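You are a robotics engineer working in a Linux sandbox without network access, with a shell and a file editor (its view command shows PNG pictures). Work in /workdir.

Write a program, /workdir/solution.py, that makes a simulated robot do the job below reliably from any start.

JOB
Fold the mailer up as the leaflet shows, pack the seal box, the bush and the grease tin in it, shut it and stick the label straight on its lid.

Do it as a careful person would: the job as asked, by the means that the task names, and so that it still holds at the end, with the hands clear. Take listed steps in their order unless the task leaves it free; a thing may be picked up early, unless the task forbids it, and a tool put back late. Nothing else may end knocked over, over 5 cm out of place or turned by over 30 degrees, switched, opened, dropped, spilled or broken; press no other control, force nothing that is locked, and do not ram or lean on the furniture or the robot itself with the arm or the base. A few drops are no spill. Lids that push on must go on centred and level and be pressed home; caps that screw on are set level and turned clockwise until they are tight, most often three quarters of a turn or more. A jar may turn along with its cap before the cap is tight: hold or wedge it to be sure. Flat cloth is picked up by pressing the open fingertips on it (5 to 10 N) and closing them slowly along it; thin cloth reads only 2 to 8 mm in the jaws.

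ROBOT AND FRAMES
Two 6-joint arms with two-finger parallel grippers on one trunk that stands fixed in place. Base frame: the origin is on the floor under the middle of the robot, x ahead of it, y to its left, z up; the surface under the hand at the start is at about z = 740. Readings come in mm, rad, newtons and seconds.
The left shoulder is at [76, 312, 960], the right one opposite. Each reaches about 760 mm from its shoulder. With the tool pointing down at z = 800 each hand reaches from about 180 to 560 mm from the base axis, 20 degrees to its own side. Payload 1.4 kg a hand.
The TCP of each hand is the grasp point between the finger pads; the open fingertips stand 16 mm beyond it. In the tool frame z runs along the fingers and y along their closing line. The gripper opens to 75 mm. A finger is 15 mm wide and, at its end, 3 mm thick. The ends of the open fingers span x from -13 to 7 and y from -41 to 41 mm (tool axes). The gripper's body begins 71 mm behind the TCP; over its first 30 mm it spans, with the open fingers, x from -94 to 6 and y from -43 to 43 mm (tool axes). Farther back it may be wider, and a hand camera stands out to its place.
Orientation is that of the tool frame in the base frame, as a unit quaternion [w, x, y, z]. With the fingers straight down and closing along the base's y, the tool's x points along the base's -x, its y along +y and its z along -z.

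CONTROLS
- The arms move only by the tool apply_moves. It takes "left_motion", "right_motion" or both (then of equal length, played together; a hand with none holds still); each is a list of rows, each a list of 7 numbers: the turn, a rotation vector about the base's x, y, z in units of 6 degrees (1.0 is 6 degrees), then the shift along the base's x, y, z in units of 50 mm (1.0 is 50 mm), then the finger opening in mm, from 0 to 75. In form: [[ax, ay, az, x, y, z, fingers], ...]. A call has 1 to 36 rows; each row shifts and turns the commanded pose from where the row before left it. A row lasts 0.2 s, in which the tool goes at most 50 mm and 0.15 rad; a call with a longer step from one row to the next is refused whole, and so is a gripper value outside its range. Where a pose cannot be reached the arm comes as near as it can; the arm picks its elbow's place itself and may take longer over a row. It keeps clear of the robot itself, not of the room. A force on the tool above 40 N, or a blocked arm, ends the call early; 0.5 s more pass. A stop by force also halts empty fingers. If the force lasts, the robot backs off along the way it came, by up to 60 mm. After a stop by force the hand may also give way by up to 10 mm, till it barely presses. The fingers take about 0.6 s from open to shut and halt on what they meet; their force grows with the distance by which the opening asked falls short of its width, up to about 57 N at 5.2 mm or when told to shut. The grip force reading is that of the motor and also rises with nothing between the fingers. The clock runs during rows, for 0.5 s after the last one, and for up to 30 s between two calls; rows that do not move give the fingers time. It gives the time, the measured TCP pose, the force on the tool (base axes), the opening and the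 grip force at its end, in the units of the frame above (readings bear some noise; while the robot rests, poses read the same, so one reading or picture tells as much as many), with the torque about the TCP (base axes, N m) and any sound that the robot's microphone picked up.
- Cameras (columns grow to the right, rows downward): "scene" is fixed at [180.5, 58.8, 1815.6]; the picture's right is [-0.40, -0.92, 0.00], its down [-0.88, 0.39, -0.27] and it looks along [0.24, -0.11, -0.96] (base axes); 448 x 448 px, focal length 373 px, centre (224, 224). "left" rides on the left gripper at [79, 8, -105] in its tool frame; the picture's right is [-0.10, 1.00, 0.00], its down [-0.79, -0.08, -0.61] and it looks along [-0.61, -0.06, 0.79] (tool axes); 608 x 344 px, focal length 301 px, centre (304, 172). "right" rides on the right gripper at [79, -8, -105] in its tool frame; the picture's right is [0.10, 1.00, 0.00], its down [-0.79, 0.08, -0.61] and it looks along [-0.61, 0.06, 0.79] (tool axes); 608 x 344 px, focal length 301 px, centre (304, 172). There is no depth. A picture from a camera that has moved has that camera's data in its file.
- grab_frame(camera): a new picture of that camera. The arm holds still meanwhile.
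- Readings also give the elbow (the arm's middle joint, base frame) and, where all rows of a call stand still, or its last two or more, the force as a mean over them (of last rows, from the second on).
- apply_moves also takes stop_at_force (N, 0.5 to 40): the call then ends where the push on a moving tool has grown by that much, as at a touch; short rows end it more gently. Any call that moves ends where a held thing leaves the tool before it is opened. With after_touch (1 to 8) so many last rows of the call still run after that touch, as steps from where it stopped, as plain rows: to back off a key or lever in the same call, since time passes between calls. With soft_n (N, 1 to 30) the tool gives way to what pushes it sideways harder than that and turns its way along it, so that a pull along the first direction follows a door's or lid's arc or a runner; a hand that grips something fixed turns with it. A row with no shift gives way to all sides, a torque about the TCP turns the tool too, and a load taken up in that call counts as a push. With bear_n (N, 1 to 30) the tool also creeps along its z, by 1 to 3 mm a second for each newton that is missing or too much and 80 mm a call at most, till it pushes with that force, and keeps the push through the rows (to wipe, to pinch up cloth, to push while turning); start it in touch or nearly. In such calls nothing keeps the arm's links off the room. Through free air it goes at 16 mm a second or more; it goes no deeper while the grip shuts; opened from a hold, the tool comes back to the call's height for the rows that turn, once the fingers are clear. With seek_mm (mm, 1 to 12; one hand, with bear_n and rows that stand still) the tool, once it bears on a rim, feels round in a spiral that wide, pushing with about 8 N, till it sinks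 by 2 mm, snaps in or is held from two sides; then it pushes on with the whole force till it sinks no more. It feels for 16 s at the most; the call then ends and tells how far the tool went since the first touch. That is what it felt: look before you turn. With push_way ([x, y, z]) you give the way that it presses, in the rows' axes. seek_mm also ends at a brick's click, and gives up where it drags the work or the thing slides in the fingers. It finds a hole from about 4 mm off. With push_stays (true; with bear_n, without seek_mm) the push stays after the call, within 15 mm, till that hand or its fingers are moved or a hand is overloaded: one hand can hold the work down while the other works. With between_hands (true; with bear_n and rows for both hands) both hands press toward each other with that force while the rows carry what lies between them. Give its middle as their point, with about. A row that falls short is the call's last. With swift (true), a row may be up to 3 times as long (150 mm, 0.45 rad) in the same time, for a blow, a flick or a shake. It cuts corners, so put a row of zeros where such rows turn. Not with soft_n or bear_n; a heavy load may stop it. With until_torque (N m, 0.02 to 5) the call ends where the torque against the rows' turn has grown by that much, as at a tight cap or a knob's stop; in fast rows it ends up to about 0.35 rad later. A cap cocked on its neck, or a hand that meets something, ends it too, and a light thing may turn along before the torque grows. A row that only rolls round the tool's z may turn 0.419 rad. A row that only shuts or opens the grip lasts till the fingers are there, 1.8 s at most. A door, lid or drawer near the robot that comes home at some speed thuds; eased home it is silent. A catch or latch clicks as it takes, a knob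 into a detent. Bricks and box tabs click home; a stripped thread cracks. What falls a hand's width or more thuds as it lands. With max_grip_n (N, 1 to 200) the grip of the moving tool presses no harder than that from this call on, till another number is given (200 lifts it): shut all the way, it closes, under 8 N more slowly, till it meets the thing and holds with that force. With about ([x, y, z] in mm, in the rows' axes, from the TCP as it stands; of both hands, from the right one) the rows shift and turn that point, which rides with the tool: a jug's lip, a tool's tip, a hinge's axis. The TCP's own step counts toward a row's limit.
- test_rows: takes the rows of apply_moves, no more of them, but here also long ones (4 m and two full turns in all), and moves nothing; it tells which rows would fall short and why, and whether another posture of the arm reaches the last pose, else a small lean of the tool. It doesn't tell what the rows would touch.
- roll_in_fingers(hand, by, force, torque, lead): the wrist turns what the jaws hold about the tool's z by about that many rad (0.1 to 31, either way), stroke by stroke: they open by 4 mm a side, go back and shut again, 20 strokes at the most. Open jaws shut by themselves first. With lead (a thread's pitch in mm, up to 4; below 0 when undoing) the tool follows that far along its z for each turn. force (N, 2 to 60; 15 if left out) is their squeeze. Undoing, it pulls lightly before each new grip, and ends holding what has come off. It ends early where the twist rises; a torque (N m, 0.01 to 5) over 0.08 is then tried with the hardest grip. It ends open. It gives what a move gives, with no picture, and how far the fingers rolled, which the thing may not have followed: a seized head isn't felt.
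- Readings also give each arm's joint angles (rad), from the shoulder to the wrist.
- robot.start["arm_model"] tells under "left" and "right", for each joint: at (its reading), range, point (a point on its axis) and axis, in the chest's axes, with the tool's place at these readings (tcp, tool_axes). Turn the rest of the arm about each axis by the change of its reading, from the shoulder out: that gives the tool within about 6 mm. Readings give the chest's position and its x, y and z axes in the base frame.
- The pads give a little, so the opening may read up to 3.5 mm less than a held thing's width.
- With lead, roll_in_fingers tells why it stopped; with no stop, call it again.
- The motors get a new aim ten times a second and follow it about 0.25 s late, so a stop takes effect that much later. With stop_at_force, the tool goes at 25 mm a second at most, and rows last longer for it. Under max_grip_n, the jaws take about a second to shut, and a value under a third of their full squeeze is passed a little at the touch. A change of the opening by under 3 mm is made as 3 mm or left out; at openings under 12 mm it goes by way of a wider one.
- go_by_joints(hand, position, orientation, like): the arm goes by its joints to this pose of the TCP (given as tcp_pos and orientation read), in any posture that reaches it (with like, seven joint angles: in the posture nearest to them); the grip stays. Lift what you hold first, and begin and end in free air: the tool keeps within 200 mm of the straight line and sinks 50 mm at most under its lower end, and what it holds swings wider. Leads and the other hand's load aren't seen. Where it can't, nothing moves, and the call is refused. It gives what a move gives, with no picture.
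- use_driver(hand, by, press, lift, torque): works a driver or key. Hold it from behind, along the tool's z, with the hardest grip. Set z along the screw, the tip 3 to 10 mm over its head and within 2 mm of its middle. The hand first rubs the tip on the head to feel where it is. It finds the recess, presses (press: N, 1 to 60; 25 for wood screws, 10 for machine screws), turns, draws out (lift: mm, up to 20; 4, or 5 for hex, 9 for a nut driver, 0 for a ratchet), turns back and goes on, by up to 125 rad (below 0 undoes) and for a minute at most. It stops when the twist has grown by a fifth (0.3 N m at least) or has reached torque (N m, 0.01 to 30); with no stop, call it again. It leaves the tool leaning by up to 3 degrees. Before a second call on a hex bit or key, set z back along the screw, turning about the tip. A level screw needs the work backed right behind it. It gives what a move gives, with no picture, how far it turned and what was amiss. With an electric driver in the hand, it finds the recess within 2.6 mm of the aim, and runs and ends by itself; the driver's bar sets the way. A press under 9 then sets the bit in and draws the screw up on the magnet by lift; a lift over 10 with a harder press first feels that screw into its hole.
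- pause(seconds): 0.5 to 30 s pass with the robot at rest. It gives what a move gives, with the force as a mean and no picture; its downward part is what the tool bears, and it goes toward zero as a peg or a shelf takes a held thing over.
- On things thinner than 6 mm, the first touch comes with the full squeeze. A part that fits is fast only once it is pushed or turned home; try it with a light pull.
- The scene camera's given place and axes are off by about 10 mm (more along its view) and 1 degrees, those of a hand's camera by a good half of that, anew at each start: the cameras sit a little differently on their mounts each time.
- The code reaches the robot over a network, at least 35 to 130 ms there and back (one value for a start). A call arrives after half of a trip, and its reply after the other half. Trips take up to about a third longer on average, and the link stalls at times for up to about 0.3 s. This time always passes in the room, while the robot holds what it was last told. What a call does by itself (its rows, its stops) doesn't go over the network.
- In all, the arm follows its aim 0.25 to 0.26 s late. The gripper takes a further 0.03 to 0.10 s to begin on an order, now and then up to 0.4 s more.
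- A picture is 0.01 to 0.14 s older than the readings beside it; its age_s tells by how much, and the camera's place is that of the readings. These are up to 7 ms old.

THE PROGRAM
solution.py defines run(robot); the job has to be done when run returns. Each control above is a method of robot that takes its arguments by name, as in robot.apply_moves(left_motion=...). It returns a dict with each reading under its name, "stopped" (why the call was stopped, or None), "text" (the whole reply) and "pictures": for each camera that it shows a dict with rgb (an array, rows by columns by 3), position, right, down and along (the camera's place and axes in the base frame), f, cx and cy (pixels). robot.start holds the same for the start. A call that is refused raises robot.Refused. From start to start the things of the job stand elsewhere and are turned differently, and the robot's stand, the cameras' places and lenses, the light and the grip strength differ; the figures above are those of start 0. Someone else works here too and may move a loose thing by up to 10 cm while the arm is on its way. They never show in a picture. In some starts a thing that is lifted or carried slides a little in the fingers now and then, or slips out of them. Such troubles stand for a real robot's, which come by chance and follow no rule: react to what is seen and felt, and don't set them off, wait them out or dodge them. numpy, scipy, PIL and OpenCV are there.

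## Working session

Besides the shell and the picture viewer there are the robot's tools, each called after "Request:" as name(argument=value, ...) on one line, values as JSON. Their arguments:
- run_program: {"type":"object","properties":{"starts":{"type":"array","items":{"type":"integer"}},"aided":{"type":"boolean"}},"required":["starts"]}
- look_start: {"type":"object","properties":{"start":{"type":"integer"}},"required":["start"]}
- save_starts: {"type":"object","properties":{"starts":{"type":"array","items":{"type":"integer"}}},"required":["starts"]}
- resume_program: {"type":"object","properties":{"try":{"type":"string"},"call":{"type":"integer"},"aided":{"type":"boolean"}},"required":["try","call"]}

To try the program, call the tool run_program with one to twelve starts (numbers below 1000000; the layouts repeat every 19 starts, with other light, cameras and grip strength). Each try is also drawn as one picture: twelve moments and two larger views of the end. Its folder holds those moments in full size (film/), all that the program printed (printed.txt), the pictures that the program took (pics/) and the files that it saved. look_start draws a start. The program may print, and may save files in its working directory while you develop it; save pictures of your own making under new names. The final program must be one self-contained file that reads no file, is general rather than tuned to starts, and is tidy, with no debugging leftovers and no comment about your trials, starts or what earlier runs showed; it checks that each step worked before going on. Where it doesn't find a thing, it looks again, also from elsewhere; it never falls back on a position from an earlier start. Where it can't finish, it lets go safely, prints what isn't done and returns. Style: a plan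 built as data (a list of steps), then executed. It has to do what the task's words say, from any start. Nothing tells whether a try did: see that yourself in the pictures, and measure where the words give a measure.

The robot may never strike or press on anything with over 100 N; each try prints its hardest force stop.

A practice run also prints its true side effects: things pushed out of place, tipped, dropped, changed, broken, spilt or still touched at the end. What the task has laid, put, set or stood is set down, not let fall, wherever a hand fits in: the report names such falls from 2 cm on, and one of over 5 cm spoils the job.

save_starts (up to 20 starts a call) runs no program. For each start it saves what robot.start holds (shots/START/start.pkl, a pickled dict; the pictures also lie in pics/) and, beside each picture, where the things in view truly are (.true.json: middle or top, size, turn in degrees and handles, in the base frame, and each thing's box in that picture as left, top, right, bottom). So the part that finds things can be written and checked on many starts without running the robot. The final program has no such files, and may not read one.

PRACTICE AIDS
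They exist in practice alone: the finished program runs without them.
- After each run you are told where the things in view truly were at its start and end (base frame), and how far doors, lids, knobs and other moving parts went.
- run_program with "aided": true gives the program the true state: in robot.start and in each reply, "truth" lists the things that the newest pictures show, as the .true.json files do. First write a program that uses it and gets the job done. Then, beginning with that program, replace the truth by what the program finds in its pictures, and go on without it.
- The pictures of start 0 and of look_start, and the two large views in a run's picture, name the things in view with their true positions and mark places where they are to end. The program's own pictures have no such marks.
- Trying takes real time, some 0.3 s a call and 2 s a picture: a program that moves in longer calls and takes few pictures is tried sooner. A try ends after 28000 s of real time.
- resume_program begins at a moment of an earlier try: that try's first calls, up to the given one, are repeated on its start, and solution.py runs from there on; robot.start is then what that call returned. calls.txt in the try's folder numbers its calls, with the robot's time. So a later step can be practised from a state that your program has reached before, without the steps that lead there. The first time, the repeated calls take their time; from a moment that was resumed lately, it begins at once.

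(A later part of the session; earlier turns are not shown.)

```bash
cd /workdir; cat dev/src/9_plan.py; sed -n 1,235p dev/src/3_cell.py
```

```text
# ---------------------------------------------------------------- the plan

# A step: its action with the arguments for each way to do it, the angles at which it usually leaves the creases
# that it turns, the test that it has worked, and what to rehearse for it where that is not the action itself.
Step = namedtuple("Step", "title action ways creases check sketch", defaults=(None,))
EITHER, MOST_TRIES = (RIGHT, LEFT), 6


def fold(title, least, creases, action, sides, *arguments):
    """A step that has worked if the first of its creases is seen at `least` degrees or more."""
    return Step(title, action, [(side, *arguments) for side in sides], creases,
                lambda cell: cell.mailer.folds[next(iter(creases))] >= least)


def ear_step(side, end):
    ear = f"{NAME[side]} {end} ear"
    return fold(f"fold the {ear} in", 78, {ear: 96, end + " wall": 66}, crease_ear, [side], end)


def wall_steps(side):
    outer, top, inner, wing = (f"{NAME[side]} {panel}" for panel in ("outer wall", "wall top", "inner wall", "lid wing"))
    return [fold(f"raise the {outer}", 35, {outer: 50, top: 8, inner: 1, wing: 0, "front wall": 72 if side == RIGHT else 88},
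                 raise_side, [side]),
            Step(f"roll the {inner} in", roll_side, [(side,)], {**rolled_in(side), wing: 0, "front wall": 88, "back wall": 88},
                 lambda cell: cell.clicked and side in cell.mailer.walled)]


PLAN = [
    fold("bend the back wall up", 6, {"back wall": 12, "right back ear": 2, "left back ear": 2},
         bend_up, EITHER, *BACK_EDGE, 35),
    fold("lift the back wall", 32, {"back wall": 40, "right lid wing": 5, "left lid wing": 5}, lift_back_wall, EITHER[::-1]),
    fold("crease the back wall", 55, {"back wall": 78}, crease_back_wall, EITHER[::-1]),
    fold("bend the front wall up", 6, {"front wall": 11}, bend_up, EITHER, *FRONT_EDGE, 26),
    fold("bend the front wall further", 14, {"front wall": 17}, bend_up, EITHER, *FRONT_EDGE, 26),
    fold("crease the front wall", 55, {"front wall": 78}, crease_front_wall, EITHER),
    *(ear_step(side, end) for side in EITHER for end in ("back", "front")),
    *wall_steps(RIGHT),
    *wall_steps(LEFT),
    *(Step(f"pack the {name}", pack, [(name,)], {}, partial(packed, name=name), put_in) for name in PARTS),
    *(fold(f"fold the {name} lid wing in", 80, {name + " lid wing": 90}, crease_wing, [side])
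      for side, name in NAME.items()),
    fold("fold the tuck flap in", 60, {"tuck flap": 68, "lid": -14}, crease_tuck, EITHER),
    fold("shut the lid", 80, {"lid": 90, "tuck flap": 89}, shut_lid, EITHER),
    Step("stick the label on", stick_label, [()], {}, labelled, sketch_label),
]


def back_off(cell):
    """Puts back a part that is held, lets go of the card, and draws the hands clear."""
    if cell.held_part:
        side, name, grasp = cell.held_part
        cell.travel({side: raised(grasp._replace(grip=0), 40)})
        set_down(cell, side, grasp, 30)
        cell.parts[name] = vec(*grasp.tip[:2], np.degrees(np.arctan2(grasp.axes[1, 0], grasp.axes[0, 0])))
    for side, arm in cell.arms.items():
        loose = Way(*arm.pose(), 0 if cell.holds(side) else min(arm.width + 18, 75), pace=15)
        retreats = [loose._replace(tip=withdrawn(loose, back).tip + (ahead, 0, up))
                    for back, ahead, up in ((45, 0, 45), (20, 10, 70), (0, 30, 70), (0, 30, 30))]
        if loose.tip[2] < TABLE + 190:
            for ways in [loose] * 4, [max(retreats, key=lambda way: min(arm.room(way), 8))]:
                with suppress(Trouble):
                    cell.move({side: ways}, grip_force=None if cell.holds(side) else 200)


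@contextmanager
def recovering(cell, title):
    """Reports trouble within, and backs off from it."""
    try:
        yield
    except Trouble as trouble:
        print(f"{title}: {trouble}")
        back_off(cell)


def look_round(cell):
    """Calibrates the arms, finds the job's things and maps the table; from other poses again if that fails."""
    for variant in range(3):
        with recovering(cell, "look round"):
            views = calibrate(cell, variant)
            label, parts = spot_label(views), {name: spot_part(name, views) for name in PARTS}
            for name, place in ("label", label), *parts.items():
                if place is None:
                    raise Trouble(f"the {name} is not to be seen")
            loose = np.concatenate([cell.mailer.surface(10)[:, :2]] + [part_rim(*part) for part in parts.items()])
            cell.label, cell.parts, cell.table = label, parts, Table(views, loose, label)
            return
    raise Trouble("the things of the job have not all been found")


def attempt(cell, steps):
    """Does the first of these steps and tells whether it has worked. If not, the way and place are noted."""
    step, arguments = steps[0], steps[0].ways[0]
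    with recovering(cell, step.title):
        arguments = make_room(cell, steps)
        step.action(cell, *arguments)
    place = cell.mailer.place
    for _ in range(3):
        with recovering(cell, step.title):
            cell.look(step.creases)
            if step.check(cell):
                return True
            cell.failures.append((arguments, place))
            return False
    raise Trouble(f"it is not to be seen how the try to {step.title} went")


def carry_out(cell, plan, done):
    """Goes through the plan, adding to `done`. A step that fails is tried again, after those before it if need be."""
    failures = defaultdict(list)
    while len(done) < len(plan):
        step = plan[len(done)]
        cell.failures = failures[step.title]
        if step.creases and step.check(cell) or attempt(cell, plan[len(done):]):
            done.append(step)
        elif len(cell.failures) == MOST_TRIES:
            raise Trouble(f"{MOST_TRIES} tries to {step.title} have failed")
        elif done and set(list(done[-1].creases)[:1]) & set(step.creases) and not done[-1].check(cell):
            done.pop()


def run(robot):
    cell, done = Cell(robot), []
    try:
        look_round(cell)
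        rehearse(cell, PLAN)
        carry_out(cell, PLAN, done)
    except Trouble as trouble:
        print(f"Stopped: {trouble}. Not done: {'; '.join(step.title for step in PLAN[len(done):])}.")
        with suppress(Trouble):
            back_off(cell)
    with suppress(Trouble):
        cell.park(RIGHT, LEFT)
# ---------------------------------------------------------------- the robot and what it knows

class Side:
    """Turns poses given for the mailer's right side into waypoints for its right or left side."""

    def __init__(self, mailer, sign):
        self.origin, self.sign = mailer.origin, sign
        self.turn = mailer.axes * (sign, 1, 1)
        self.folds = {name.replace(NAME[sign] + " ", ""): angle for name, angle in mailer.folds.items()}

    def spot(self, panel, u, v, folds=()):
        """Where a point of the blank is with these creases changed, and the way that its inner face looks."""
        folds = {**self.folds, **dict(folds)}
        axes, shifts = Mailer((0, 0, 0), {name: folds.get(name.replace("right ", ""), 0) for name in PANELS}).frames()
        number = list(PANELS).index(panel if panel in PANELS else "right " + panel)
        return axes[number] @ vec(u, v, 0) + shifts[number] - UP * TABLE, axes[number][:, 2]

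    def way(self, point, axes, grip, finger=0, force=(0, 0, 0), pace=40):
        """Puts the end of a pad (finger +1 or -1, by the tool's y) or the middle (0) at `point`, pushing there."""
        offset = self.turn @ axes[:, 1] * finger * grip / 2
        force = self.turn @ vec(*force)
        return Way(self.origin + self.turn @ vec(*point) - offset, self.turn @ axes * (1, self.sign, 1),
                   grip, np.r_[force, np.cross(offset / 1000, force)], pace)

    def pushing(self, way, *force):
        return way._replace(load=np.r_[self.turn @ vec(*force), 0, 0, 0], pace=6)

    def shifted(self, way, *shift, pace=30):
        return way._replace(tip=way.tip + self.turn @ vec(*shift), load=np.zeros(6), pace=pace)


def raised(way, height, pace=40):
    return way._replace(tip=way.tip + UP * height, load=np.zeros(6), pace=pace)


def parked(side):
    return Way(vec(290, -380 * side, 930), attitude(180), 0)


class Cell:
    """The robot, its arms, and the latest knowledge of the mailer and the table."""

    def __init__(self, robot):
        self.robot = robot
        self.arms = {side: Arm(side, robot.start) for side in NAME}
        self.mailer = Mailer((340, 0, -90))
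        self.table = self.label = self.held_part = self.held_label = None
        self.parts, self.needs, self.keep_clear = {}, {}, np.zeros((0, 3))
        self.clicked, self.views, self.failures = False, [], []

    def side(self, sign):
        return Side(self.mailer, sign)

    def move(self, paths, by_joints=False, free=False, still=0, grip_force=None):
        """Takes the hands along their waypoints together; `free` says that they end touching nothing."""
        samples = {side: self.arms[side].sample(ways, by_joints) for side, ways in paths.items()}
        count = max(map(len, samples.values())) + still
        for side, path in samples.items():
            if min(joint_margin(joints) for joints, _, _ in path) < 0:
                raise Trouble(f"the {NAME[side]} hand cannot reach there")
            path += path[-1:] * (count - len(path))
        options = {"max_grip_n": grip_force} if grip_force else {}
        done = 0
        while done < count:
            done += self.play({side: path[done:done + 36] for side, path in samples.items()}, options)
        for side, ways in paths.items():
            self.arms[side].goal = ways[-1]
            if free:
                self.arms[side].trim()

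    def travel(self, goals, still=0):
        """Takes the hands to poses in free air, over or round what is in their way."""
        self.move({side: route(self, side, goals) if self.table else [goals[side]] for side in goals}, True, True, still)

    def play(self, paths, options):
        """Plays samples and tells how many were done.

        Card that slips from between the fingers only delays them, and a hand that presses too hard presses anew with less.
        """
        fault = self.send({NAME[side] + "_motion": [self.arms[side].row(*row) for row in path]
                           for side, path in paths.items()}, options)
        if not fault:
            return 36
        stop = re.search(r"row (\d+) \((\w+) hand\).*(left the tool|passed its limit)", fault)
        done, overloaded = int(stop[1]) if stop else 0, {}
        for side, arm in self.arms.items():
            if stop and stop[2] == arm.name and "limit" in stop[3]:
                overloaded[side] = paths[side][:done][-1] if side in paths else (arm.aim, arm.goal.grip, arm.load)
            if side in paths or arm.name in fault:
                arm.restart()
        for side, (joints, grip, load) in overloaded.items():
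            self.arms[side].most_force = 0.75 * min(self.arms[side].most_force, norm(load[:3]))
            if self.arms[side].most_force < 7:
                raise Trouble(fault)
            self.play({side: [(joints, grip, load * share) for share in np.linspace(0, 1, 8)]}, options)
        if not stop:
            raise Trouble(fault)
        return done

    def send(self, motions, options):
        """Gives the robot these rows. Returns what went wrong, if anything did."""
        try:
            reply = self.robot.apply_moves(**motions, **options)
            fault = reply["stopped"] or ("out of reach" in reply["text"] and "an arm fell short")
        except self.robot.Refused as refusal:
            reply, fault = self.robot.pause(seconds=0.5), str(refusal)
        self.clicked |= "click" in reply["text"]
        for arm in self.arms.values():
            arm.read(reply)
        return fault

    def hands(self):
        return [part @ axes.T + tip for arm in self.arms.values()
                for tip, axes in [arm.pose()] for part in hand_parts(arm.width)]

    def view(self, side):
        arm = self.arms[side]
        picture = self.robot.grab_frame(camera=arm.name)["pictures"][arm.name]
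        place, axes = arm.camera(arm.joints, arm.gravity(arm.joints), arm.errors)
        view = View(picture, place, axes, [part for part in self.hands() if norm(part.mean(0) - place) > 40] + [TRUNK])
        view.side, view.joints, view.torques = side, arm.joints, arm.gravity(arm.joints)
        return view

    def scene_view(self):
        picture = self.robot.grab_frame(camera="scene")["pictures"]["scene"]
        axes = np.c_[picture["right"], picture["down"], picture["along"]]
        return View(picture, vec(*picture["position"]), axes, self.hands() + [TRUNK])

    def home(self):
        """Takes the hands to where their cameras overlook the mailer from its front corners."""
        frame = Mailer(self.mailer.place.clip((340, -120, -105), (460, 120, -75)))
        self.travel({side: Side(frame, side).way((150, -85, 215), attitude(-35, 20), 75 * (not self.holds(side)))
                     for side in NAME})
        for arm in self.arms.values():
            arm.most_force = 30

    def abreast(self, side):
        """The pose from which a hand's camera overlooks the mailer from its side."""
        ways = [self.side(side).way((165, v, 180), attitude(head, 28), 75 * (not self.holds(side)))
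                for v in (0, -25, 30, -50, 60, -85, 90) for head in (-10, 15, -30)]
        return max(ways, key=lambda way: min(self.arms[side].room(way), 15))

    def holds(self, side):
        return bool(self.held_label and side == RIGHT or self.held_part and side == self.held_part[0])

    def look(self, creases=(), shift=0):
        """Finds the mailer anew. It may have been shifted by this much and its creases turned to these angles, or not."""
        self.home()
        views = [self.view(side) for side in NAME]
        self.travel({side: self.abreast(side) for side in NAME})
        views += [self.view(side) for side in NAME]
        old = self.mailer.folds
        ranges = {name: (min(old[name], angle) - 15, max(old[name] + 6, angle + 15)) for name, angle in dict(creases).items()}
        guesses = [self.mailer.changed(shift, creases), self.mailer]
        guesses += [guess.changed(folds={"floor": guess.folds["back wall"]})
                    for guess in guesses if 3 < guess.folds["back wall"] < 25]
        mailer, share = track(guesses, views, ranges)
        if share < 0.75:
            wide = views + [self.scene_view()]
            mailer, share = track(guesses + [search_place(guess, wide, (120, 120, 30)) for guess in guesses], views, ranges)
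        if share < 0.4:
            raise Trouble("the mailer is not to be made out")
        self.mailer, self.views = mailer.changed(folds={"floor": 0}), views

    def look_closely(self, side, creases=()):
        """A view from where this hand is, and the mailer as it shows there."""
        view = self.view(side)
        return view, refine(self.mailer, [view], creases, (24, 12, 6, 3))

    def watch(self, mailer, creases):
        """This guess at the mailer as both cameras show it from where they are."""
        return refine(mailer, [self.view(side) for side in NAME], creases, (12, 6, 3))

    def aim(self, side, creases=()):
        """Looks from close by. Returns the mailer's side, shifted by what this hand is off by here."""
        view, seen = self.look_closely(side, creases)
        tip = self.arms[side].pose()[0]
        true_tip = view.place + view.axes @ view.read[1].T @ (tip - view.read[0])
        self.mailer = Mailer(self.mailer.place, seen.folds)
        frame = Side(seen, side)
        frame.origin = frame.origin + tip - true_tip
        return frame

    def grips(self, side, name):
        """Whether this part is in the fingers."""
        if abs(self.arms[side].width - PARTS[name].width) > 10:
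            self.held_part = None
        return bool(self.held_part)

    def park(self, *sides):
        self.travel({side: parked(side) for side in sides})


def route(cell, side, goals):
    """The waypoints by which an arm gets to its goal soonest while it keeps off everything."""
    arm, start, end = cell.arms[side], cell.arms[side].goal, goals[side]
    points = np.r_[obstacles(cell), hand_points(goals.get(-side, cell.arms[-side].goal))]
    frame = cell.side(side)

    def clearance(joints, grip):
        way, links = Way(*arm.pose(joints), grip), arm.links(joints)
        cloud, (tcp, axes) = hand_points(way), arm.chain(joints)[:2]
        return min(hand_gap(way, points), cell.table.gap(cloud), cloud[:, 2].min() - TABLE,
                   min(norm(links[:, None] - points).min(), cell.table.gap(links)) - LINK_RADIUS + 8,
                   4 * trunk_gap(Way(tcp + axes @ TIP, axes, 75)), 24)

    def risk(a, b):
        count = 2 + int(np.abs(joints[a] - joints[b]) @ (20, 20, 20, 12, 10, 6) * 0.7)
        gaps = vec(*(clearance(joints[a] + (joints[b] - joints[a]) * k, stops[a].grip + (stops[b].grip - stops[a].grip) * k)
                     for k in np.linspace(0, 1, count + 1)))
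        return ((min(gaps[0] if a == 0 else 24, gaps[-1] if b == 1 else 24) - 2 - gaps).clip(0) ** 2).sum() / 40

    detours = [frame.way(point, attitude(head, 25), 0) for point, head in (((215, -35, 135), -90), ((190, -90, 240), -35))]
    for way in start, end:
        detours += [raised(way, 60), raised(way, 150), withdrawn(way, 70), frame.shifted(way, 80, -20, 30), frame.shifted(way, 0, -60, 30)]
    stops = [start, end] + [way._replace(grip=min(start.grip, end.grip), pace=end.pace) for way in detours if arm.room(way) > 4]
    joints = np.array([arm.aim] + [arm.joints_for(way.tip, way.axes) for way in stops[1:]])
    costs, judged = norm(joints[:, None] - joints) + 0.1, set()
    while True:
        before, legs = shortest_path(costs, indices=0, return_predecessors=True)[1], [(1, 1)]
        while legs[0][0]:
            legs.insert(0, (before[legs[0][0]], legs[0][0]))
        unjudged = set(legs[:-1]) - judged
        if not unjudged:
            return [stops[b] for _, b in legs[:-1]]
        for leg in unjudged:
            costs[leg] += risk(*leg)
        judged |= unjudged


# ---------------------------------------------------------------- calibration

def calibration_poses(arm, mailer, count, variant):
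    """Poses, as unlike each other as can be, from which the hand's camera sees the blank."""
    random, poses = np.random.default_rng(variant), []
```

```bash
cd /workdir; cat dev/tc.sh; ls runs/084_start14; sed -n 1,140p dev/src/1_arm.py
```

```text
#!/bin/bash
# tc.sh run start from to
awk -v a=$3 -v b=$4 '$1>=a && $1<=b' /workdir/runs/$(printf %03d $1)_start$2/trace.txt | sed -E 's/<[a-z_<>]+:[0-9]+//; s/ cmd 0 0 0//' | grep -E "${G:-.}"
calls.txt
film
film.png
log.txt
pics
printed.txt
solution.py
st
trace.txt
v
"""Fold a roll-end mailer, pack three parts in it, shut it and label it.

Lengths are in mm, forces in N and angles in degrees, but for the arms' joints (rad).
The mailer's own frame has its origin under the middle of its floor, u to the right,
v toward the lid and z up. Moves are written for its right side and mirrored for the left.
"""
import re
from collections import defaultdict, namedtuple
from contextlib import contextmanager, suppress
from copy import copy, deepcopy
from functools import cached_property, lru_cache, partial
from itertools import product

import cv2
import numpy as np
from scipy.ndimage import distance_transform_edt, map_coordinates
from scipy.optimize import least_squares
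from scipy.sparse.csgraph import shortest_path
from scipy.spatial import ConvexHull
from scipy.spatial.transform import Rotation

TABLE = 740.0
RIGHT, LEFT = 1, -1
NAME = {RIGHT: "right", LEFT: "left"}


class Trouble(Exception):
    """A step did not go as it should."""


# ---------------------------------------------------------------- geometry

def vec(*values):
    return np.array(values, float)


UP = vec(0, 0, 1)


def sind(angle):
    return np.sin(np.radians(angle))


def cosd(angle):
    return np.cos(np.radians(angle))


def rx(angle):
    c, s = cosd(angle), sind(angle)
    return np.array([[1, 0, 0], [0, c, -s], [0, s, c]])


def ry(angle):
    c, s = cosd(angle), sind(angle)
    return np.array([[c, 0, s], [0, 1, 0], [-s, 0, c]])


def rz(angle):
    c, s = cosd(angle), sind(angle)
    return np.array([[c, -s, 0], [s, c, 0], [0, 0, 1]])


def rotation(vector):
    return Rotation.from_rotvec(vector, degrees=True).as_matrix()


def turn_of(matrix):
    return Rotation.from_matrix(matrix).as_rotvec(degrees=True)


def norm(vectors):
    return np.linalg.norm(vectors, axis=-1)


def unit(vectors):
    return vectors / (norm(vectors)[..., None] + 1e-9)


def wrap(angle, period=360):
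    return (angle + period / 2) % period - period / 2


def attitude(head, lean=0, tilt=0):
    """Tool axes, fingers down, with the camera's side facing the heading `head`.

    `lean` moves the wrist toward that heading, `tilt` to the right of it, where the tool's +y is.
    """
    return rz(head) @ ry(lean) @ rx(tilt) @ np.diag([1.0, -1, -1])


# ---------------------------------------------------------------- arms

# A waypoint: the point between the fingertips, the tool's axes, the opening,
# the wrench that the tool is to exert there, and the mm per row on the way to it.
Way = namedtuple("Way", "tip axes grip load pace", defaults=(np.zeros(6), 40))

TIP = vec(0, 0, 16)
FLANGE = vec(166.3, 0, -44)
TOOL_ON_FLANGE = np.array([[0, 0, 1.0], [0, 1, 0], [-1, 0, 0]])
JOINT_RANGE = np.array([[-2.58, 2.58], [-1.535, 2.059], [-1.30, 1.483],
                        [-1.535, 1.535], [-1.535, 1.535], [-2.059, 2.059]])
JOINT_STIFFNESS = vec(80, 60, 60, 12, 12, 10)
JOINT_LAG = np.radians([0.1, 0.3, 0.17, 0.3, 0.3, 0.2])
LINK_WEIGHTS = vec(1.5, 1, 0.45, 0.4, 0.7) * 9.81e-3
# Errors of an arm: joint offsets, sag per N m, and the camera's shift and turn on its mount.
ERROR_MEAN = np.r_[np.zeros(6), 0, 0.05, 0.17, 0.8, 0.5, 0, np.zeros(6)]
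ERROR_SPREAD = np.r_[1.5, 1.5, 2, 3, 2, 2, 0.01, 0.08, 0.12, 0.3, 0.3, 0.01, 6, 5, 6, 0.6, 0.6, 0.6]
# Cross-sections of a finger from its end to its root: z, least x, thickness.
FINGER = [(16, -7, 3), (-12, -31, 9), (-57, -93, 21)]


def block(xs, ys, zs):
    return np.array(list(product(xs, ys, zs)), float)


TRUNK = block((0, 155), (-400, 400), (797, 848))
# The boxes round the trunk's shelf and the arms' columns that the robot keeps its hands out of.
TRUNK_ZONES = vec([(0, -405, 787), (164, 405, 858)], [(0, 235, 850), (128, 365, 1020)], [(0, -365, 850), (128, -235, 1020)])
LINK_RADIUS = 36


def hand_parts(grip):
    """Corners of the hand's convex parts in tool axes, from the point between the fingertips."""
    sections = [block((x, 7), (grip / 2, grip / 2 + thick), (z,)) for z, x, thick in FINGER]
    finger = [np.r_[a, b] for a, b in zip(sections, sections[1:])]
    parts = finger + [part * (1, -1, 1) for part in finger]
    half = max(43, grip / 2 + 22)
    parts += [block((-94, 7), (-half, half), (-57, -100)), block((-77, -11), (-33, 33), (-100, -200)),
              block((70, 104), (-21, 21), (-102, -136))]
    return [part - TIP for part in parts]


def filled(corners, steps):
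    """Points on the lines between any two corners."""
    first, second = corners[np.array(np.triu_indices(len(corners), 1))]
    return np.concatenate([corners] + [first + (second - first) * k / steps for k in range(1, steps)])


@lru_cache
def hand_cloud(grip):
```

```bash
cd /workdir; sed -n 140,327p dev/src/1_arm.py
```

```text
def hand_cloud(grip):
    return np.unique(np.concatenate([filled(part, 4) for part in hand_parts(grip)]), axis=0)


def hand_points(way):
    return hand_cloud(round(way.grip)) @ way.axes.T + way.tip


@lru_cache
def hand_planes(grip):
    return [np.unique(ConvexHull(part).equations.round(4), axis=0) for part in hand_parts(grip)]


def hand_gap(way, points):
    """How far the hand stays from these points, up to 50 mm."""
    local = (points - way.tip) @ way.axes
    local = local[norm(local - (0, 0, -100)) < 200]
    return min((local @ planes[:, :3].T + planes[:, 3]).max(1).min(initial=50) for planes in hand_planes(round(way.grip)))


def trunk_gap(way):
    points = hand_points(way)[:, None]
    return np.maximum(TRUNK_ZONES[:, 0] - points, points - TRUNK_ZONES[:, 1]).max(-1).min()


def joint_margin(joints):
    """How far the joints are from their limits; a stretched elbow counts as nearer, as it gains little reach."""
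    margins = np.minimum(joints - JOINT_RANGE[:, 0], JOINT_RANGE[:, 1] - joints)
    return np.minimum(margins.min(-1), 0.7 * (joints[..., 2] - JOINT_RANGE[2, 0]) ** 2)


class Arm:
    """One arm: its kinematics, its calibrated errors and what it was last told."""

    def __init__(self, side, start):
        self.side, self.name = side, NAME[side]
        self.shoulder = vec(60, -300 * side, 960)
        self.errors, self.most_force = ERROR_MEAN.copy(), 30
        self.read(start)
        self.restart()
        picture = start["pictures"][self.name]
        tcp, axes = self.sent
        self.camera_place = axes.T @ (picture["position"] - tcp)
        self.camera_axes = rotation(turn_of(axes.T @ np.c_[picture["right"], picture["down"], picture["along"]]))

    def chain(self, joints):
        """The TCP, the tool's axes, and a point and the direction of each joint's axis."""
        offsets = [(0, 0, 0), (20, 0, 0), (0, 0, 264), (245, 0, 60), (74, 0, 0), (0, 0, 0)]
        point, axes, points, directions = self.shoulder, np.eye(3), [], []
        for offset, axis, angle in zip(offsets, (2, 1, 1, 1, 2, 0), np.degrees(joints)):
            point = point + axes @ offset
            points.append(point)
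            directions.append(axes[:, axis])
            axes = axes @ (rx, ry, rz)[axis](angle)
        return point + axes @ FLANGE, axes @ TOOL_ON_FLANGE, np.array(points), np.array(directions)

    def inverse(self, tcp, axes):
        """The joints for a pose of the TCP, or for an array of poses."""
        flange = axes @ TOOL_ON_FLANGE.T
        x, y, z = np.moveaxis(tcp - flange @ FLANGE - self.shoulder, -1, 0)
        swing, flange = np.arctan2(y, x), np.moveaxis(flange, (-2, -1), (0, 1))
        ahead = np.cos(swing) * flange[0] + np.sin(swing) * flange[1]
        aside = np.cos(swing) * flange[1] - np.sin(swing) * flange[0]
        pitch = np.arctan2(-flange[2, 0], ahead[0])
        out, up = np.hypot(x, y) - 20 - 74 * np.cos(pitch), z + 74 * np.sin(pitch)
        forearm = np.hypot(245, 60)
        bend = np.arccos(np.clip((out ** 2 + up ** 2 - 264 ** 2 - forearm ** 2) / (2 * 264 * forearm), -1, 1))
        shoulder = np.arctan2(out, up) - np.arctan2(forearm * np.sin(bend), 264 + forearm * np.cos(bend))
        elbow = bend - np.arctan2(245, 60)
        return np.stack([swing, shoulder, elbow, pitch - shoulder - elbow,
                         np.arcsin(np.clip(aside[0], -1, 1)), np.arctan2(-aside[2], aside[1])], -1)

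    def gravity(self, joints):
        _, axes, points, directions = self.chain(joints)
        centres = np.r_[(points[1:4] + points[2:5]) / 2, points[4] + np.outer((20, 75), axes[:, 2])]
        arms = np.array([LINK_WEIGHTS[j - 1:] @ (centres[j - 1:] - points[j]) for j in range(1, 6)])
        return np.r_[0, arms[:, 0] * directions[1:, 1] - arms[:, 1] * directions[1:, 0]]

    def deflection(self, torques, errors):
        return np.radians(errors[:6] + errors[6:12] * torques)

    def joints_for(self, tip, axes):
        """The joint readings at which the fingertips truly have this pose."""
        true = joints = self.inverse(tip - axes @ TIP, axes)
        for _ in range(2):
            joints = true - self.deflection(self.gravity(joints), self.errors)
        return joints

    def pose(self, joints=None):
        """Where the fingertips truly are at these joint readings (default: the present ones)."""
        joints = self.joints if joints is None else joints
        tcp, axes = self.chain(joints + self.deflection(self.gravity(joints), self.errors))[:2]
        return tcp + axes @ TIP, axes

    def links(self, joints):
        """The middles of balls that fill the forearm and the wrist with its motor."""
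        _, _, points, directions = self.chain(joints)
        return np.r_[np.linspace(points[2], points[3], 7)[2:], np.linspace(points[3], points[4], 3)[1:],
                     points[4] + np.outer((30, 60), directions[4])]

    def room(self, way):
        """How freely this pose is reached: the lesser of the gap to the trunk and 100 times the joints' margin."""
        joints = self.joints_for(way.tip, way.axes)
        return min(100 * joint_margin(joints), 100 * joint_margin(joints + self.wind_up(joints, way.load)),
                   trunk_gap(way) + 6, trunk_gap(self.told(way)))

    def told(self, way):
        """The pose that the robot is told for this waypoint, and which it keeps clear of its trunk as if wide open."""
        joints = self.joints_for(way.tip, way.axes)
        tcp, axes = self.chain(joints + self.wind_up(joints, way.load))[:2]
        return Way(tcp + axes @ TIP, axes, 75)

    def camera(self, joints, torques, errors):
        tcp, axes = self.chain(joints + self.deflection(torques, errors))[:2]
        place, camera_axes = self.mount(errors)
        return tcp + axes @ place, axes @ camera_axes

    def mount(self, errors):
        return self.camera_place + errors[12:15], self.camera_axes @ rotation(errors[15:18])

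    def read(self, reply):
        q, s = reply[self.name + "_joint angles"], self.side
        rough = vec(s * q[0], q[1], q[3] - np.pi / 2, q[4], s * (np.pi / 2 - q[5]), s * q[6])
        self.joints = self.inverse(vec(*reply[self.name + "_tcp_pos"]), self.chain(rough)[1])
        self.width = reply[self.name + "_gripper_width"]
        self.force = vec(*reply[self.name + "_ft_force"])

    def restart(self):
        """Takes the measured pose as the commanded one, as the robot does after a stop."""
        self.aim, self.lag, self.load = self.joints, np.zeros(6), np.zeros(6)
        self.sent = self.chain(self.joints)[:2]
        self.goal = Way(*self.pose(), self.goal.grip if hasattr(self, "goal") else min(self.width, 75))

    def trim(self):
        """In free air: makes the next row correct most of what the arm fell short by."""
        miss = self.aim - self.joints
        share = 1.0 if np.abs(miss).max() > 0.02 else 0.6
        self.sent = self.chain(self.aim + self.lag - share * miss)[:2]

    def sample(self, ways, by_joints=False):
        """The path through these waypoints as (joints, opening, wrench), one for each row."""
        samples, last, joints = [], self.goal, self.aim
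        for way in ways:
            turn = turn_of(way.axes @ last.axes.T)
            end = self.joints_for(way.tip, way.axes)
            if by_joints:
                between = [self.chain(joints + (end - joints) * k)[:2] for k in np.linspace(0, 1, 9)]
                length = 8 * max(norm(b[0] - a[0]) for a, b in zip(between, between[1:]))
                angle = 8 * max(norm(turn_of(b[1] @ a[1].T)) for a, b in zip(between, between[1:]))
            else:
                length, angle = norm(way.tip - last.tip), norm(turn)
            count = int(np.ceil(max(1, length / way.pace, angle / min(6.5, way.pace / 3),
                                    norm((way.load - last.load)[:3]) / 3)))
            for k in np.arange(1, count + 1) / count:
                step = joints + (end - joints) * k if by_joints else self.joints_for(
                    last.tip + (way.tip - last.tip) * k, rotation(turn * k) @ last.axes)
                samples.append((step, last.grip + (way.grip - last.grip) * k,
                                last.load + (way.load - last.load) * k))
            last, joints = way, end
        return samples

    def levers(self, joints):
        """The joints' torques for each unit of a wrench at the fingertips."""
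        tcp, axes, points, directions = self.chain(joints)
        return np.c_[np.cross(directions, (tcp + axes @ TIP - points) / 1000), directions]

    def wind_up(self, joints, load):
        """How far the soft joints must be told to go on for the tool to exert this wrench."""
        return self.levers(joints) @ load / JOINT_STIFFNESS

    def shortfall(self):
        return self.goal.tip - self.pose()[0]

    def lacking_force(self):
        """The further force that would bring the fingertips to their goal."""
        levers = self.levers(self.joints)[:, :3]
        return np.linalg.solve(1000 * levers.T / JOINT_STIFFNESS @ levers + np.eye(3), self.shortfall())

    def row(self, joints, grip, load):
        self.lag = np.clip(self.lag + 2 * (joints - self.aim), -JOINT_LAG, JOINT_LAG)
        self.aim, self.load = joints, load * min(1, self.most_force / (norm(load[:3]) + 1e-9))
        tcp, axes = self.chain(joints + self.lag + self.wind_up(joints, self.load))[:2]
        turn, shift = turn_of(axes @ self.sent[1].T), tcp - self.sent[0]
        share = min(1, 8.5 / (norm(turn) + 1e-9), 49.5 / (norm(shift) + 1e-9))
        self.sent = self.sent[0] + shift * share, rotation(turn * share) @ self.sent[1]
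        return [float(x) for x in (*(turn * share / 6), *(shift * share / 50), np.clip(grip, 0, 75))]
```

```bash
cd /workdir; cat dev/harness.py; cat dev/x9.py; sed -n 84,88p runs/084_start14/calls.txt | cut -c1-300; ls runs/084_start14/st runs/084_start14/film
```

```text
# ---- dev harness
import os,sys,pickle,time
np.set_printoptions(precision=1,suppress=True,linewidth=200)
DRY='fake.py' in sys.argv[0]
LOG=open('log.txt','a') if os.path.exists('.link') else sys.stdout
def say(*a): print(*a,file=LOG,flush=True)
def short(n): return ''.join(w[0] for w in n.split())
class Spy:
    def __init__(s,robot,n=0): s.robot=robot; s.n=n; s.start=robot.start; s.Refused=robot.Refused; s.truth={}; s.last=robot.start
    def recent(s): return {k:t for k,t in s.truth.items() if s.n-t['n']<3}
    def __getattr__(s,k):
        def f(**kw):
            r=getattr(s.robot,k)(**kw); s.n+=1
            s.fresh={t['name']:dict(t,n=s.n) for t in r.get('truth') or []}; s.truth.update(s.fresh)
            if k!='grab_frame': s.last=r
            ex=[l for l in r.get('text','').split('\n') if l and not l.startswith(('left_','right_','t:','chest','left joints allow','right joints allow','stops so far'))]
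            if ex and k!='grab_frame': say('  !!',s.n,str(ex)[:230])
            return r
        return f
_view,_scene=Cell.view,Cell.scene_view
def keep(cell,v,tag):
    if os.path.exists('.link'):
        os.makedirs('v',exist_ok=True); n=cell.robot.n
        pickle.dump(dict(v=dict(v.__dict__,rgb=None,hidden=np.packbits(v.hidden)),tag=tag,m=(cell.mailer.place,cell.mailer.folds),truth=cell.robot.fresh),open(f'v/{n:03d}.pkl','wb')); cv2.imwrite(f'v/{n:03d}_{tag}.png',v.rgb[...,::-1])
    return v
Cell.view=lambda c,s:keep(c,_view(c,s),NAME[s]); Cell.scene_view=lambda c:keep(c,_scene(c),'scene')
def freeze(o):
    if isinstance(o,Way): return ('Way',tuple(o))
    if type(o).__name__ in('Arm','Mailer','Table','View','Needs'): return ('obj',type(o).__name__,freeze(o.__dict__))
    if isinstance(o,dict): return {k:freeze(v) for k,v in o.items()}
    if isinstance(o,(list,tuple)): return ('seq',[freeze(v) for v in o])
    return o
def thaw(o):
    if isinstance(o,tuple):
        if o[0]=='Way': return Way(*o[1])
        if o[0]=='seq': return [thaw(v) for v in o[1]]
        x=object.__new__(globals()[o[1]]); x.__dict__.update(thaw(o[2])); return x
    return {k:thaw(v) for k,v in o.items()} if isinstance(o,dict) else o
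def save(cell,tag=''):
    os.makedirs('st',exist_ok=True); pickle.dump(freeze({k:v for k,v in cell.__dict__.items() if k not in('robot','views')}),open(f'st/{cell.robot.n}.pkl','wb')); cell.__dict__.pop('dev',0)
    say(f'== call {cell.robot.n} t={cell.robot.last["t"]:.0f}',tag)
def resume(robot,run,n,st='*'):
    import glob
    c=object.__new__(Cell); c.__dict__.update(thaw(pickle.load(open(glob.glob(f'/workdir/runs/{run:03d}_start{st}/st/{n}.pkl')[0],'rb')))); c.robot=Spy(robot,n); c.views=[]; c.__dict__.setdefault('failures',[])
    if DRY: robot.adopt(c)
    return c
def now(cell,*names):
    T=cell.robot.fresh; return {short(k[7:]):round(t['now']) for k,t in T.items() if 'now' in t and (k[7:] in names if names else abs(t['now'])>1.5)}
def show(cell,side,tag=''):
    a=cell.arms[side]; M=cell.mailer.axes.T; t,R=a.pose()
    say('  ',cell.robot.n,tag,a.name[0],'at',(M@(a.goal.tip-cell.mailer.origin)).round().astype(int),'err',M@(t-a.goal.tip),'F',M@a.force,'cmd',M@a.goal.load[:3],'w',round(a.width),now(cell))
def compare(cell):
    m=cell.robot.truth.get('mailer')
    if m: say('  ',cell.robot.n,'pose',cell.mailer.place,'-truth',cell.mailer.place-(*m['centre'][:2],m['yaw']),{short(k):(round(a),round(cell.robot.recent().get('mailer '+k,{}).get('now',-99))) for k,a in cell.mailer.folds.items() if abs(a)>3 or abs(cell.robot.recent().get('mailer '+k,{}).get('now',0))>3})

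_look=Cell.look
def sync(cell):
    if DRY: return
    cell.scene_view(); T=cell.robot.recent(); m=T['mailer']; p=vec(*m['centre'][:2],m['yaw'])
    if not hasattr(cell,'off'): cell.off=cell.mailer.place-p
    cell.mailer=Mailer(p+cell.off,{k:T.get('mailer '+k,{}).get('now',a) for k,a in cell.mailer.folds.items()})
    say('  ',cell.robot.n,'at',p,{short(k):round(a) for k,a in cell.mailer.folds.items() if abs(a)>1.5})
def truth_look(cell,ranges=None,span=None):
    cell.home()
    if DRY: cell.mailer=cell.mailer.changed(folds={k:(a+b)/2 for k,(a,b) in (ranges or {}).items()}); return cell.mailer.folds
    for s in NAME: cell.view(s)
    sync(cell); return cell.mailer.folds
def stepwise(cell,side,ways,n,tag=''):
    for k in range(0,len(ways),n): _move(cell,{side:ways[k:k+n]}); show(cell,side,tag)
_move=_plain=Cell.move
TRACE=[0]; SNAP=[0]
def traced(cell,paths,*a,**k):
    if DRY and os.environ.get('FAST'): return _plain(cell,paths,*a,**k)
    if DRY: return _move(cell,paths,*a,**k)
    if TRACE[0] and len(paths)==1 and len(list(paths.values())[0])>8:
        (s,w),=paths.items(); return stepwise(cell,s,w,TRACE[0])
    _move(cell,paths,*a,**k)
    if TRACE[0]:
        for s in paths:
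            if cell.arms[s].goal.load.any():
                show(cell,s)
                if SNAP[0]: cell.view(s)
Cell.move=traced

_aim=Cell.aim
def loud_aim(cell,side,*a):
    if DRY: return cell.side(side)
    f=_aim(cell,side,*a); say('   aim',NAME[side][0],cell.mailer.axes.T@(f.origin-cell.mailer.origin),turn_of(f.turn@cell.side(side).turn.T)[2].round(1)); return f
Cell.aim=loud_aim

def both_look(cell,ranges=None,span=(30,30,10)):
    if DRY: return truth_look(cell,ranges)
    f=_look(cell,ranges,span); cell.scene_view(); compare(cell); return f

def guard(f):
    def run(robot):
        try: f(robot)
        except Exception:
            if DRY: raise
            import traceback; say(*traceback.format_exc().split('\n')[-4:])
    return run
Cell.look=both_look

def rng(a,b,d): return (d,d) if DRY else (a,b)
def peek(c,s,tag=''): c.view(s); show(c,s,tag)
def tl(c,tag,**dry):
    names={short(k):k for k in PANELS}
    f=truth_look(c,{names[k]:(v,v) for k,v in dry.items()}); save(c,tag); return {short(k):v for k,v in f.items()}
def where(c,s,tag=''):
    c.view(s); m=c.robot.fresh.get('mailer')
    if m: p=vec(*m['centre'][:2],m['yaw'])+getattr(c,'off',0)-c.mailer.place; say('  ',c.robot.n,tag,'shift',(c.mailer.axes.T@np.r_[p[:2],0])[:2],round(p[2]),'z',m['centre'][2],'tilt',m['tilt'],now(c,*[k for k in PANELS if 'wall' in k]))
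WHERE=[0]
def traced2(cell,paths,*a,**k):
    traced(cell,paths,*a,**k)
    if WHERE[0] and not DRY: where(cell,WHERE[0],''.join(NAME[s][0] for s in paths))
Cell.move=traced2

_send=Cell.send
def noted_send(c,motions,options):
    try: return _send(c,motions,options)
    finally:
        if not DRY:
            f=sys._getframe(1); who=[]
            while f and len(who)<2:
                if f.f_code.co_name not in('move','play','traced','traced2','traced3','stepwise'): who.append(f'{f.f_code.co_name}:{f.f_lineno-f.f_code.co_firstlineno}')
                f=f.f_back
            M=c.mailer.axes.T; r=c.robot.last; I=lambda v:' '.join(f'{x:.0f}' for x in v)
            with open('trace.txt','a') as o:
                for s,a in c.arms.items():
                    t=a.pose()[0]; load=getattr(a,'lastload',np.zeros(6))
                    if a.name+'_motion' in motions or load.any():
                        o.write(f"{c.robot.n} {'<'.join(who)} {a.name[0].upper() if a.name+'_motion' in motions else a.name[0]} at {I(M@(t-c.mailer.origin))} err {I(M@(t-a.pose(a.aim)[0]))} cmd {I(M@load[:3])} F {I(-M@a.force)} w {a.width:.0f} g {r[a.name+'_grasp_force']:.0f}\n".replace('-0 ','0 '))
Cell.send=noted_send
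_row=Arm.row
def noted_row(a,j,g,load): a.lastload=load; return _row(a,j,g,load)
Arm.row=noted_row

def watch(c,names,sides=(RIGHT,)):
    mv=Cell.move
    def traced3(cell,paths,*a,**k):
        mv(cell,paths,*a,**k); T={}
        for s in sides: cell.view(s); T.update(cell.robot.fresh)
        m=T.get('mailer'); s=list(paths)[0]; ar=cell.arms[s]
        say(cell.robot.n,NAME[s][0],(cell.mailer.axes.T@(ar.pose()[0]-cell.mailer.origin)).round().astype(int),'w',round(ar.width),*[f"{short(k)}={T['mailer '+k]['now']:.0f}" for k in names if 'mailer '+k in T],m and (m['centre'],m['yaw'],m['tilt']))
    Cell.move=traced3
CELL=[None]; TRUST=[0]
def judged_look(cell,ranges=(),shift=0):
    if DRY:
        cell.home(); cell.travel({side: cell.abreast(side) for side in NAME}); cell.clicked=True; cell.views=[0]; cell.mailer=cell.mailer.changed(shift+np.random.randn(3)*(2,2,.7),{k:np.float64(a) for k,a in {**cell.mailer.folds,**dict(ranges)}.items()}); return
    _look(cell,ranges,shift); cell.scene_view(); T=cell.robot.recent(); m=T.get('mailer'); M=cell.mailer
    if not m: return
    p=vec(*m['centre'][:2],m['yaw']); e=M.place-p-cell.off-np.r_[np.cross(UP*np.radians(cell.off[2]),np.r_[p[:2]-cell.p0[:2],0])[:2],0]
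    tf={k:T['mailer '+k]['now'] for k in M.folds if 'mailer '+k in T}
    bad={k:a for k,a in tf.items() if abs(a-M.folds[k])>(14 if k[-3:]in('ear','top') or 'inner' in k else 8)}; far=norm(e[:2])>9 or abs(e[2])>3
    say('  ',cell.robot.n,'at',p.astype(int),'err',e,'share',round(SHARE[0],2),' '.join(f'{short(k)}={tf.get(k,-99):.0f}/{M.folds[k]:.0f}' for k in M.folds if k in bad or k in(ranges or{}) or abs(tf.get(k,0)-cell.seen.get(k,0))>6 and k in tf),'BAD'*bool(bad or far))
    cell.seen.update(tf)
    if TRUST[0]: cell.mailer=M.changed(-e*far,bad)
Cell.look=judged_look
SHARE=[0]; _track=track
def track(*a): r=_track(*a); SHARE[0]=r[1]; return r
STEP=[None]; _attempt=attempt
def attempt(c,steps):
    STEP[0]=steps[0]; r=_attempt(c,steps); save(c,steps[0].title+' '+('ok' if r else 'FAILED')); return r
_mr=make_room
def make_room(c,steps):
    a=_mr(c,steps); say('  ',c.robot.n,'go',a[:1],[int(n.rooms(c,c.mailer.place[None])[0]) for n in c.needs[steps[0].title]]); return a
_slide=slide
def slide(c,p): say('  ',c.robot.n,'slide',c.mailer.place.round(),p); _slide(c,p)
_ma=move_aside
def move_aside(c,k): p=c.parts[k]; _ma(c,k); say('  ',c.robot.n,'aside',k,p.round(),c.parts[k])
_cal=calibrate
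def calibrate(c,k):
    CELL[0]=c; v=_cal(c,k); m=c.robot.truth.get('mailer'); c.seen={}
    if m: c.p0=vec(*m['centre'][:2],m['yaw']); c.off=c.mailer.place-c.p0; say('off',c.off)
    return v
_re=rehearse
def rehearse(c,p): _re(c,p); save(c,'ready')
def print(*a,**k): __import__('builtins').print(*a,**dict(k,file=LOG,flush=True))
_run=run
@guard
def run(robot): _run(Spy(robot))
_T=Trouble.__init__
def _ti(s,*a):
    _T(s,*a); import inspect; say('   raised in',[f'{f.function}:{f.lineno}' for f in inspect.stack()[1:7] if f.function not in('traced','traced2','_move')])
Trouble.__init__=_ti
_w=Cell.watch
def loud_watch(c,m,cr):
    r=_w(c,m,cr); T=c.robot.recent(); say('  ',c.robot.n,'watch',*[f"{short(k)}={T.get('mailer '+k,{}).get('now',-99):.1f}/{r.folds[k]:.1f}" for k in cr[:2]],'w',*[round(a.width) for a in c.arms.values()]); return r
Cell.watch=loud_watch
_route=route
def route(c,s,g):
    t=time.time(); r=_route(c,s,g)
    if len(r)>1 and not DRY: say('  ',c.robot.n,'detour',NAME[s][0],len(r)-1,sys._getframe(3).f_code.co_name,round(time.time()-t,1))
    return r
84 172.2 s apply_moves
85 173.4 s apply_moves
86 175.0 s apply_moves
87 176.8 s apply_moves
88 178.4 s apply_moves
runs/084_start14/film:
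00_0s.png
01_19s.png
02_37s.png
03_63s.png
04_99s.png
05_122s.png
06_147s.png
07_172s.png
08_199s.png
09_244s.png
10_273s.png
11_304s.png

runs/084_start14/st:
110.pkl
124.pkl
138.pkl
152.pkl
166.pkl
49.pkl
96.pkl
```

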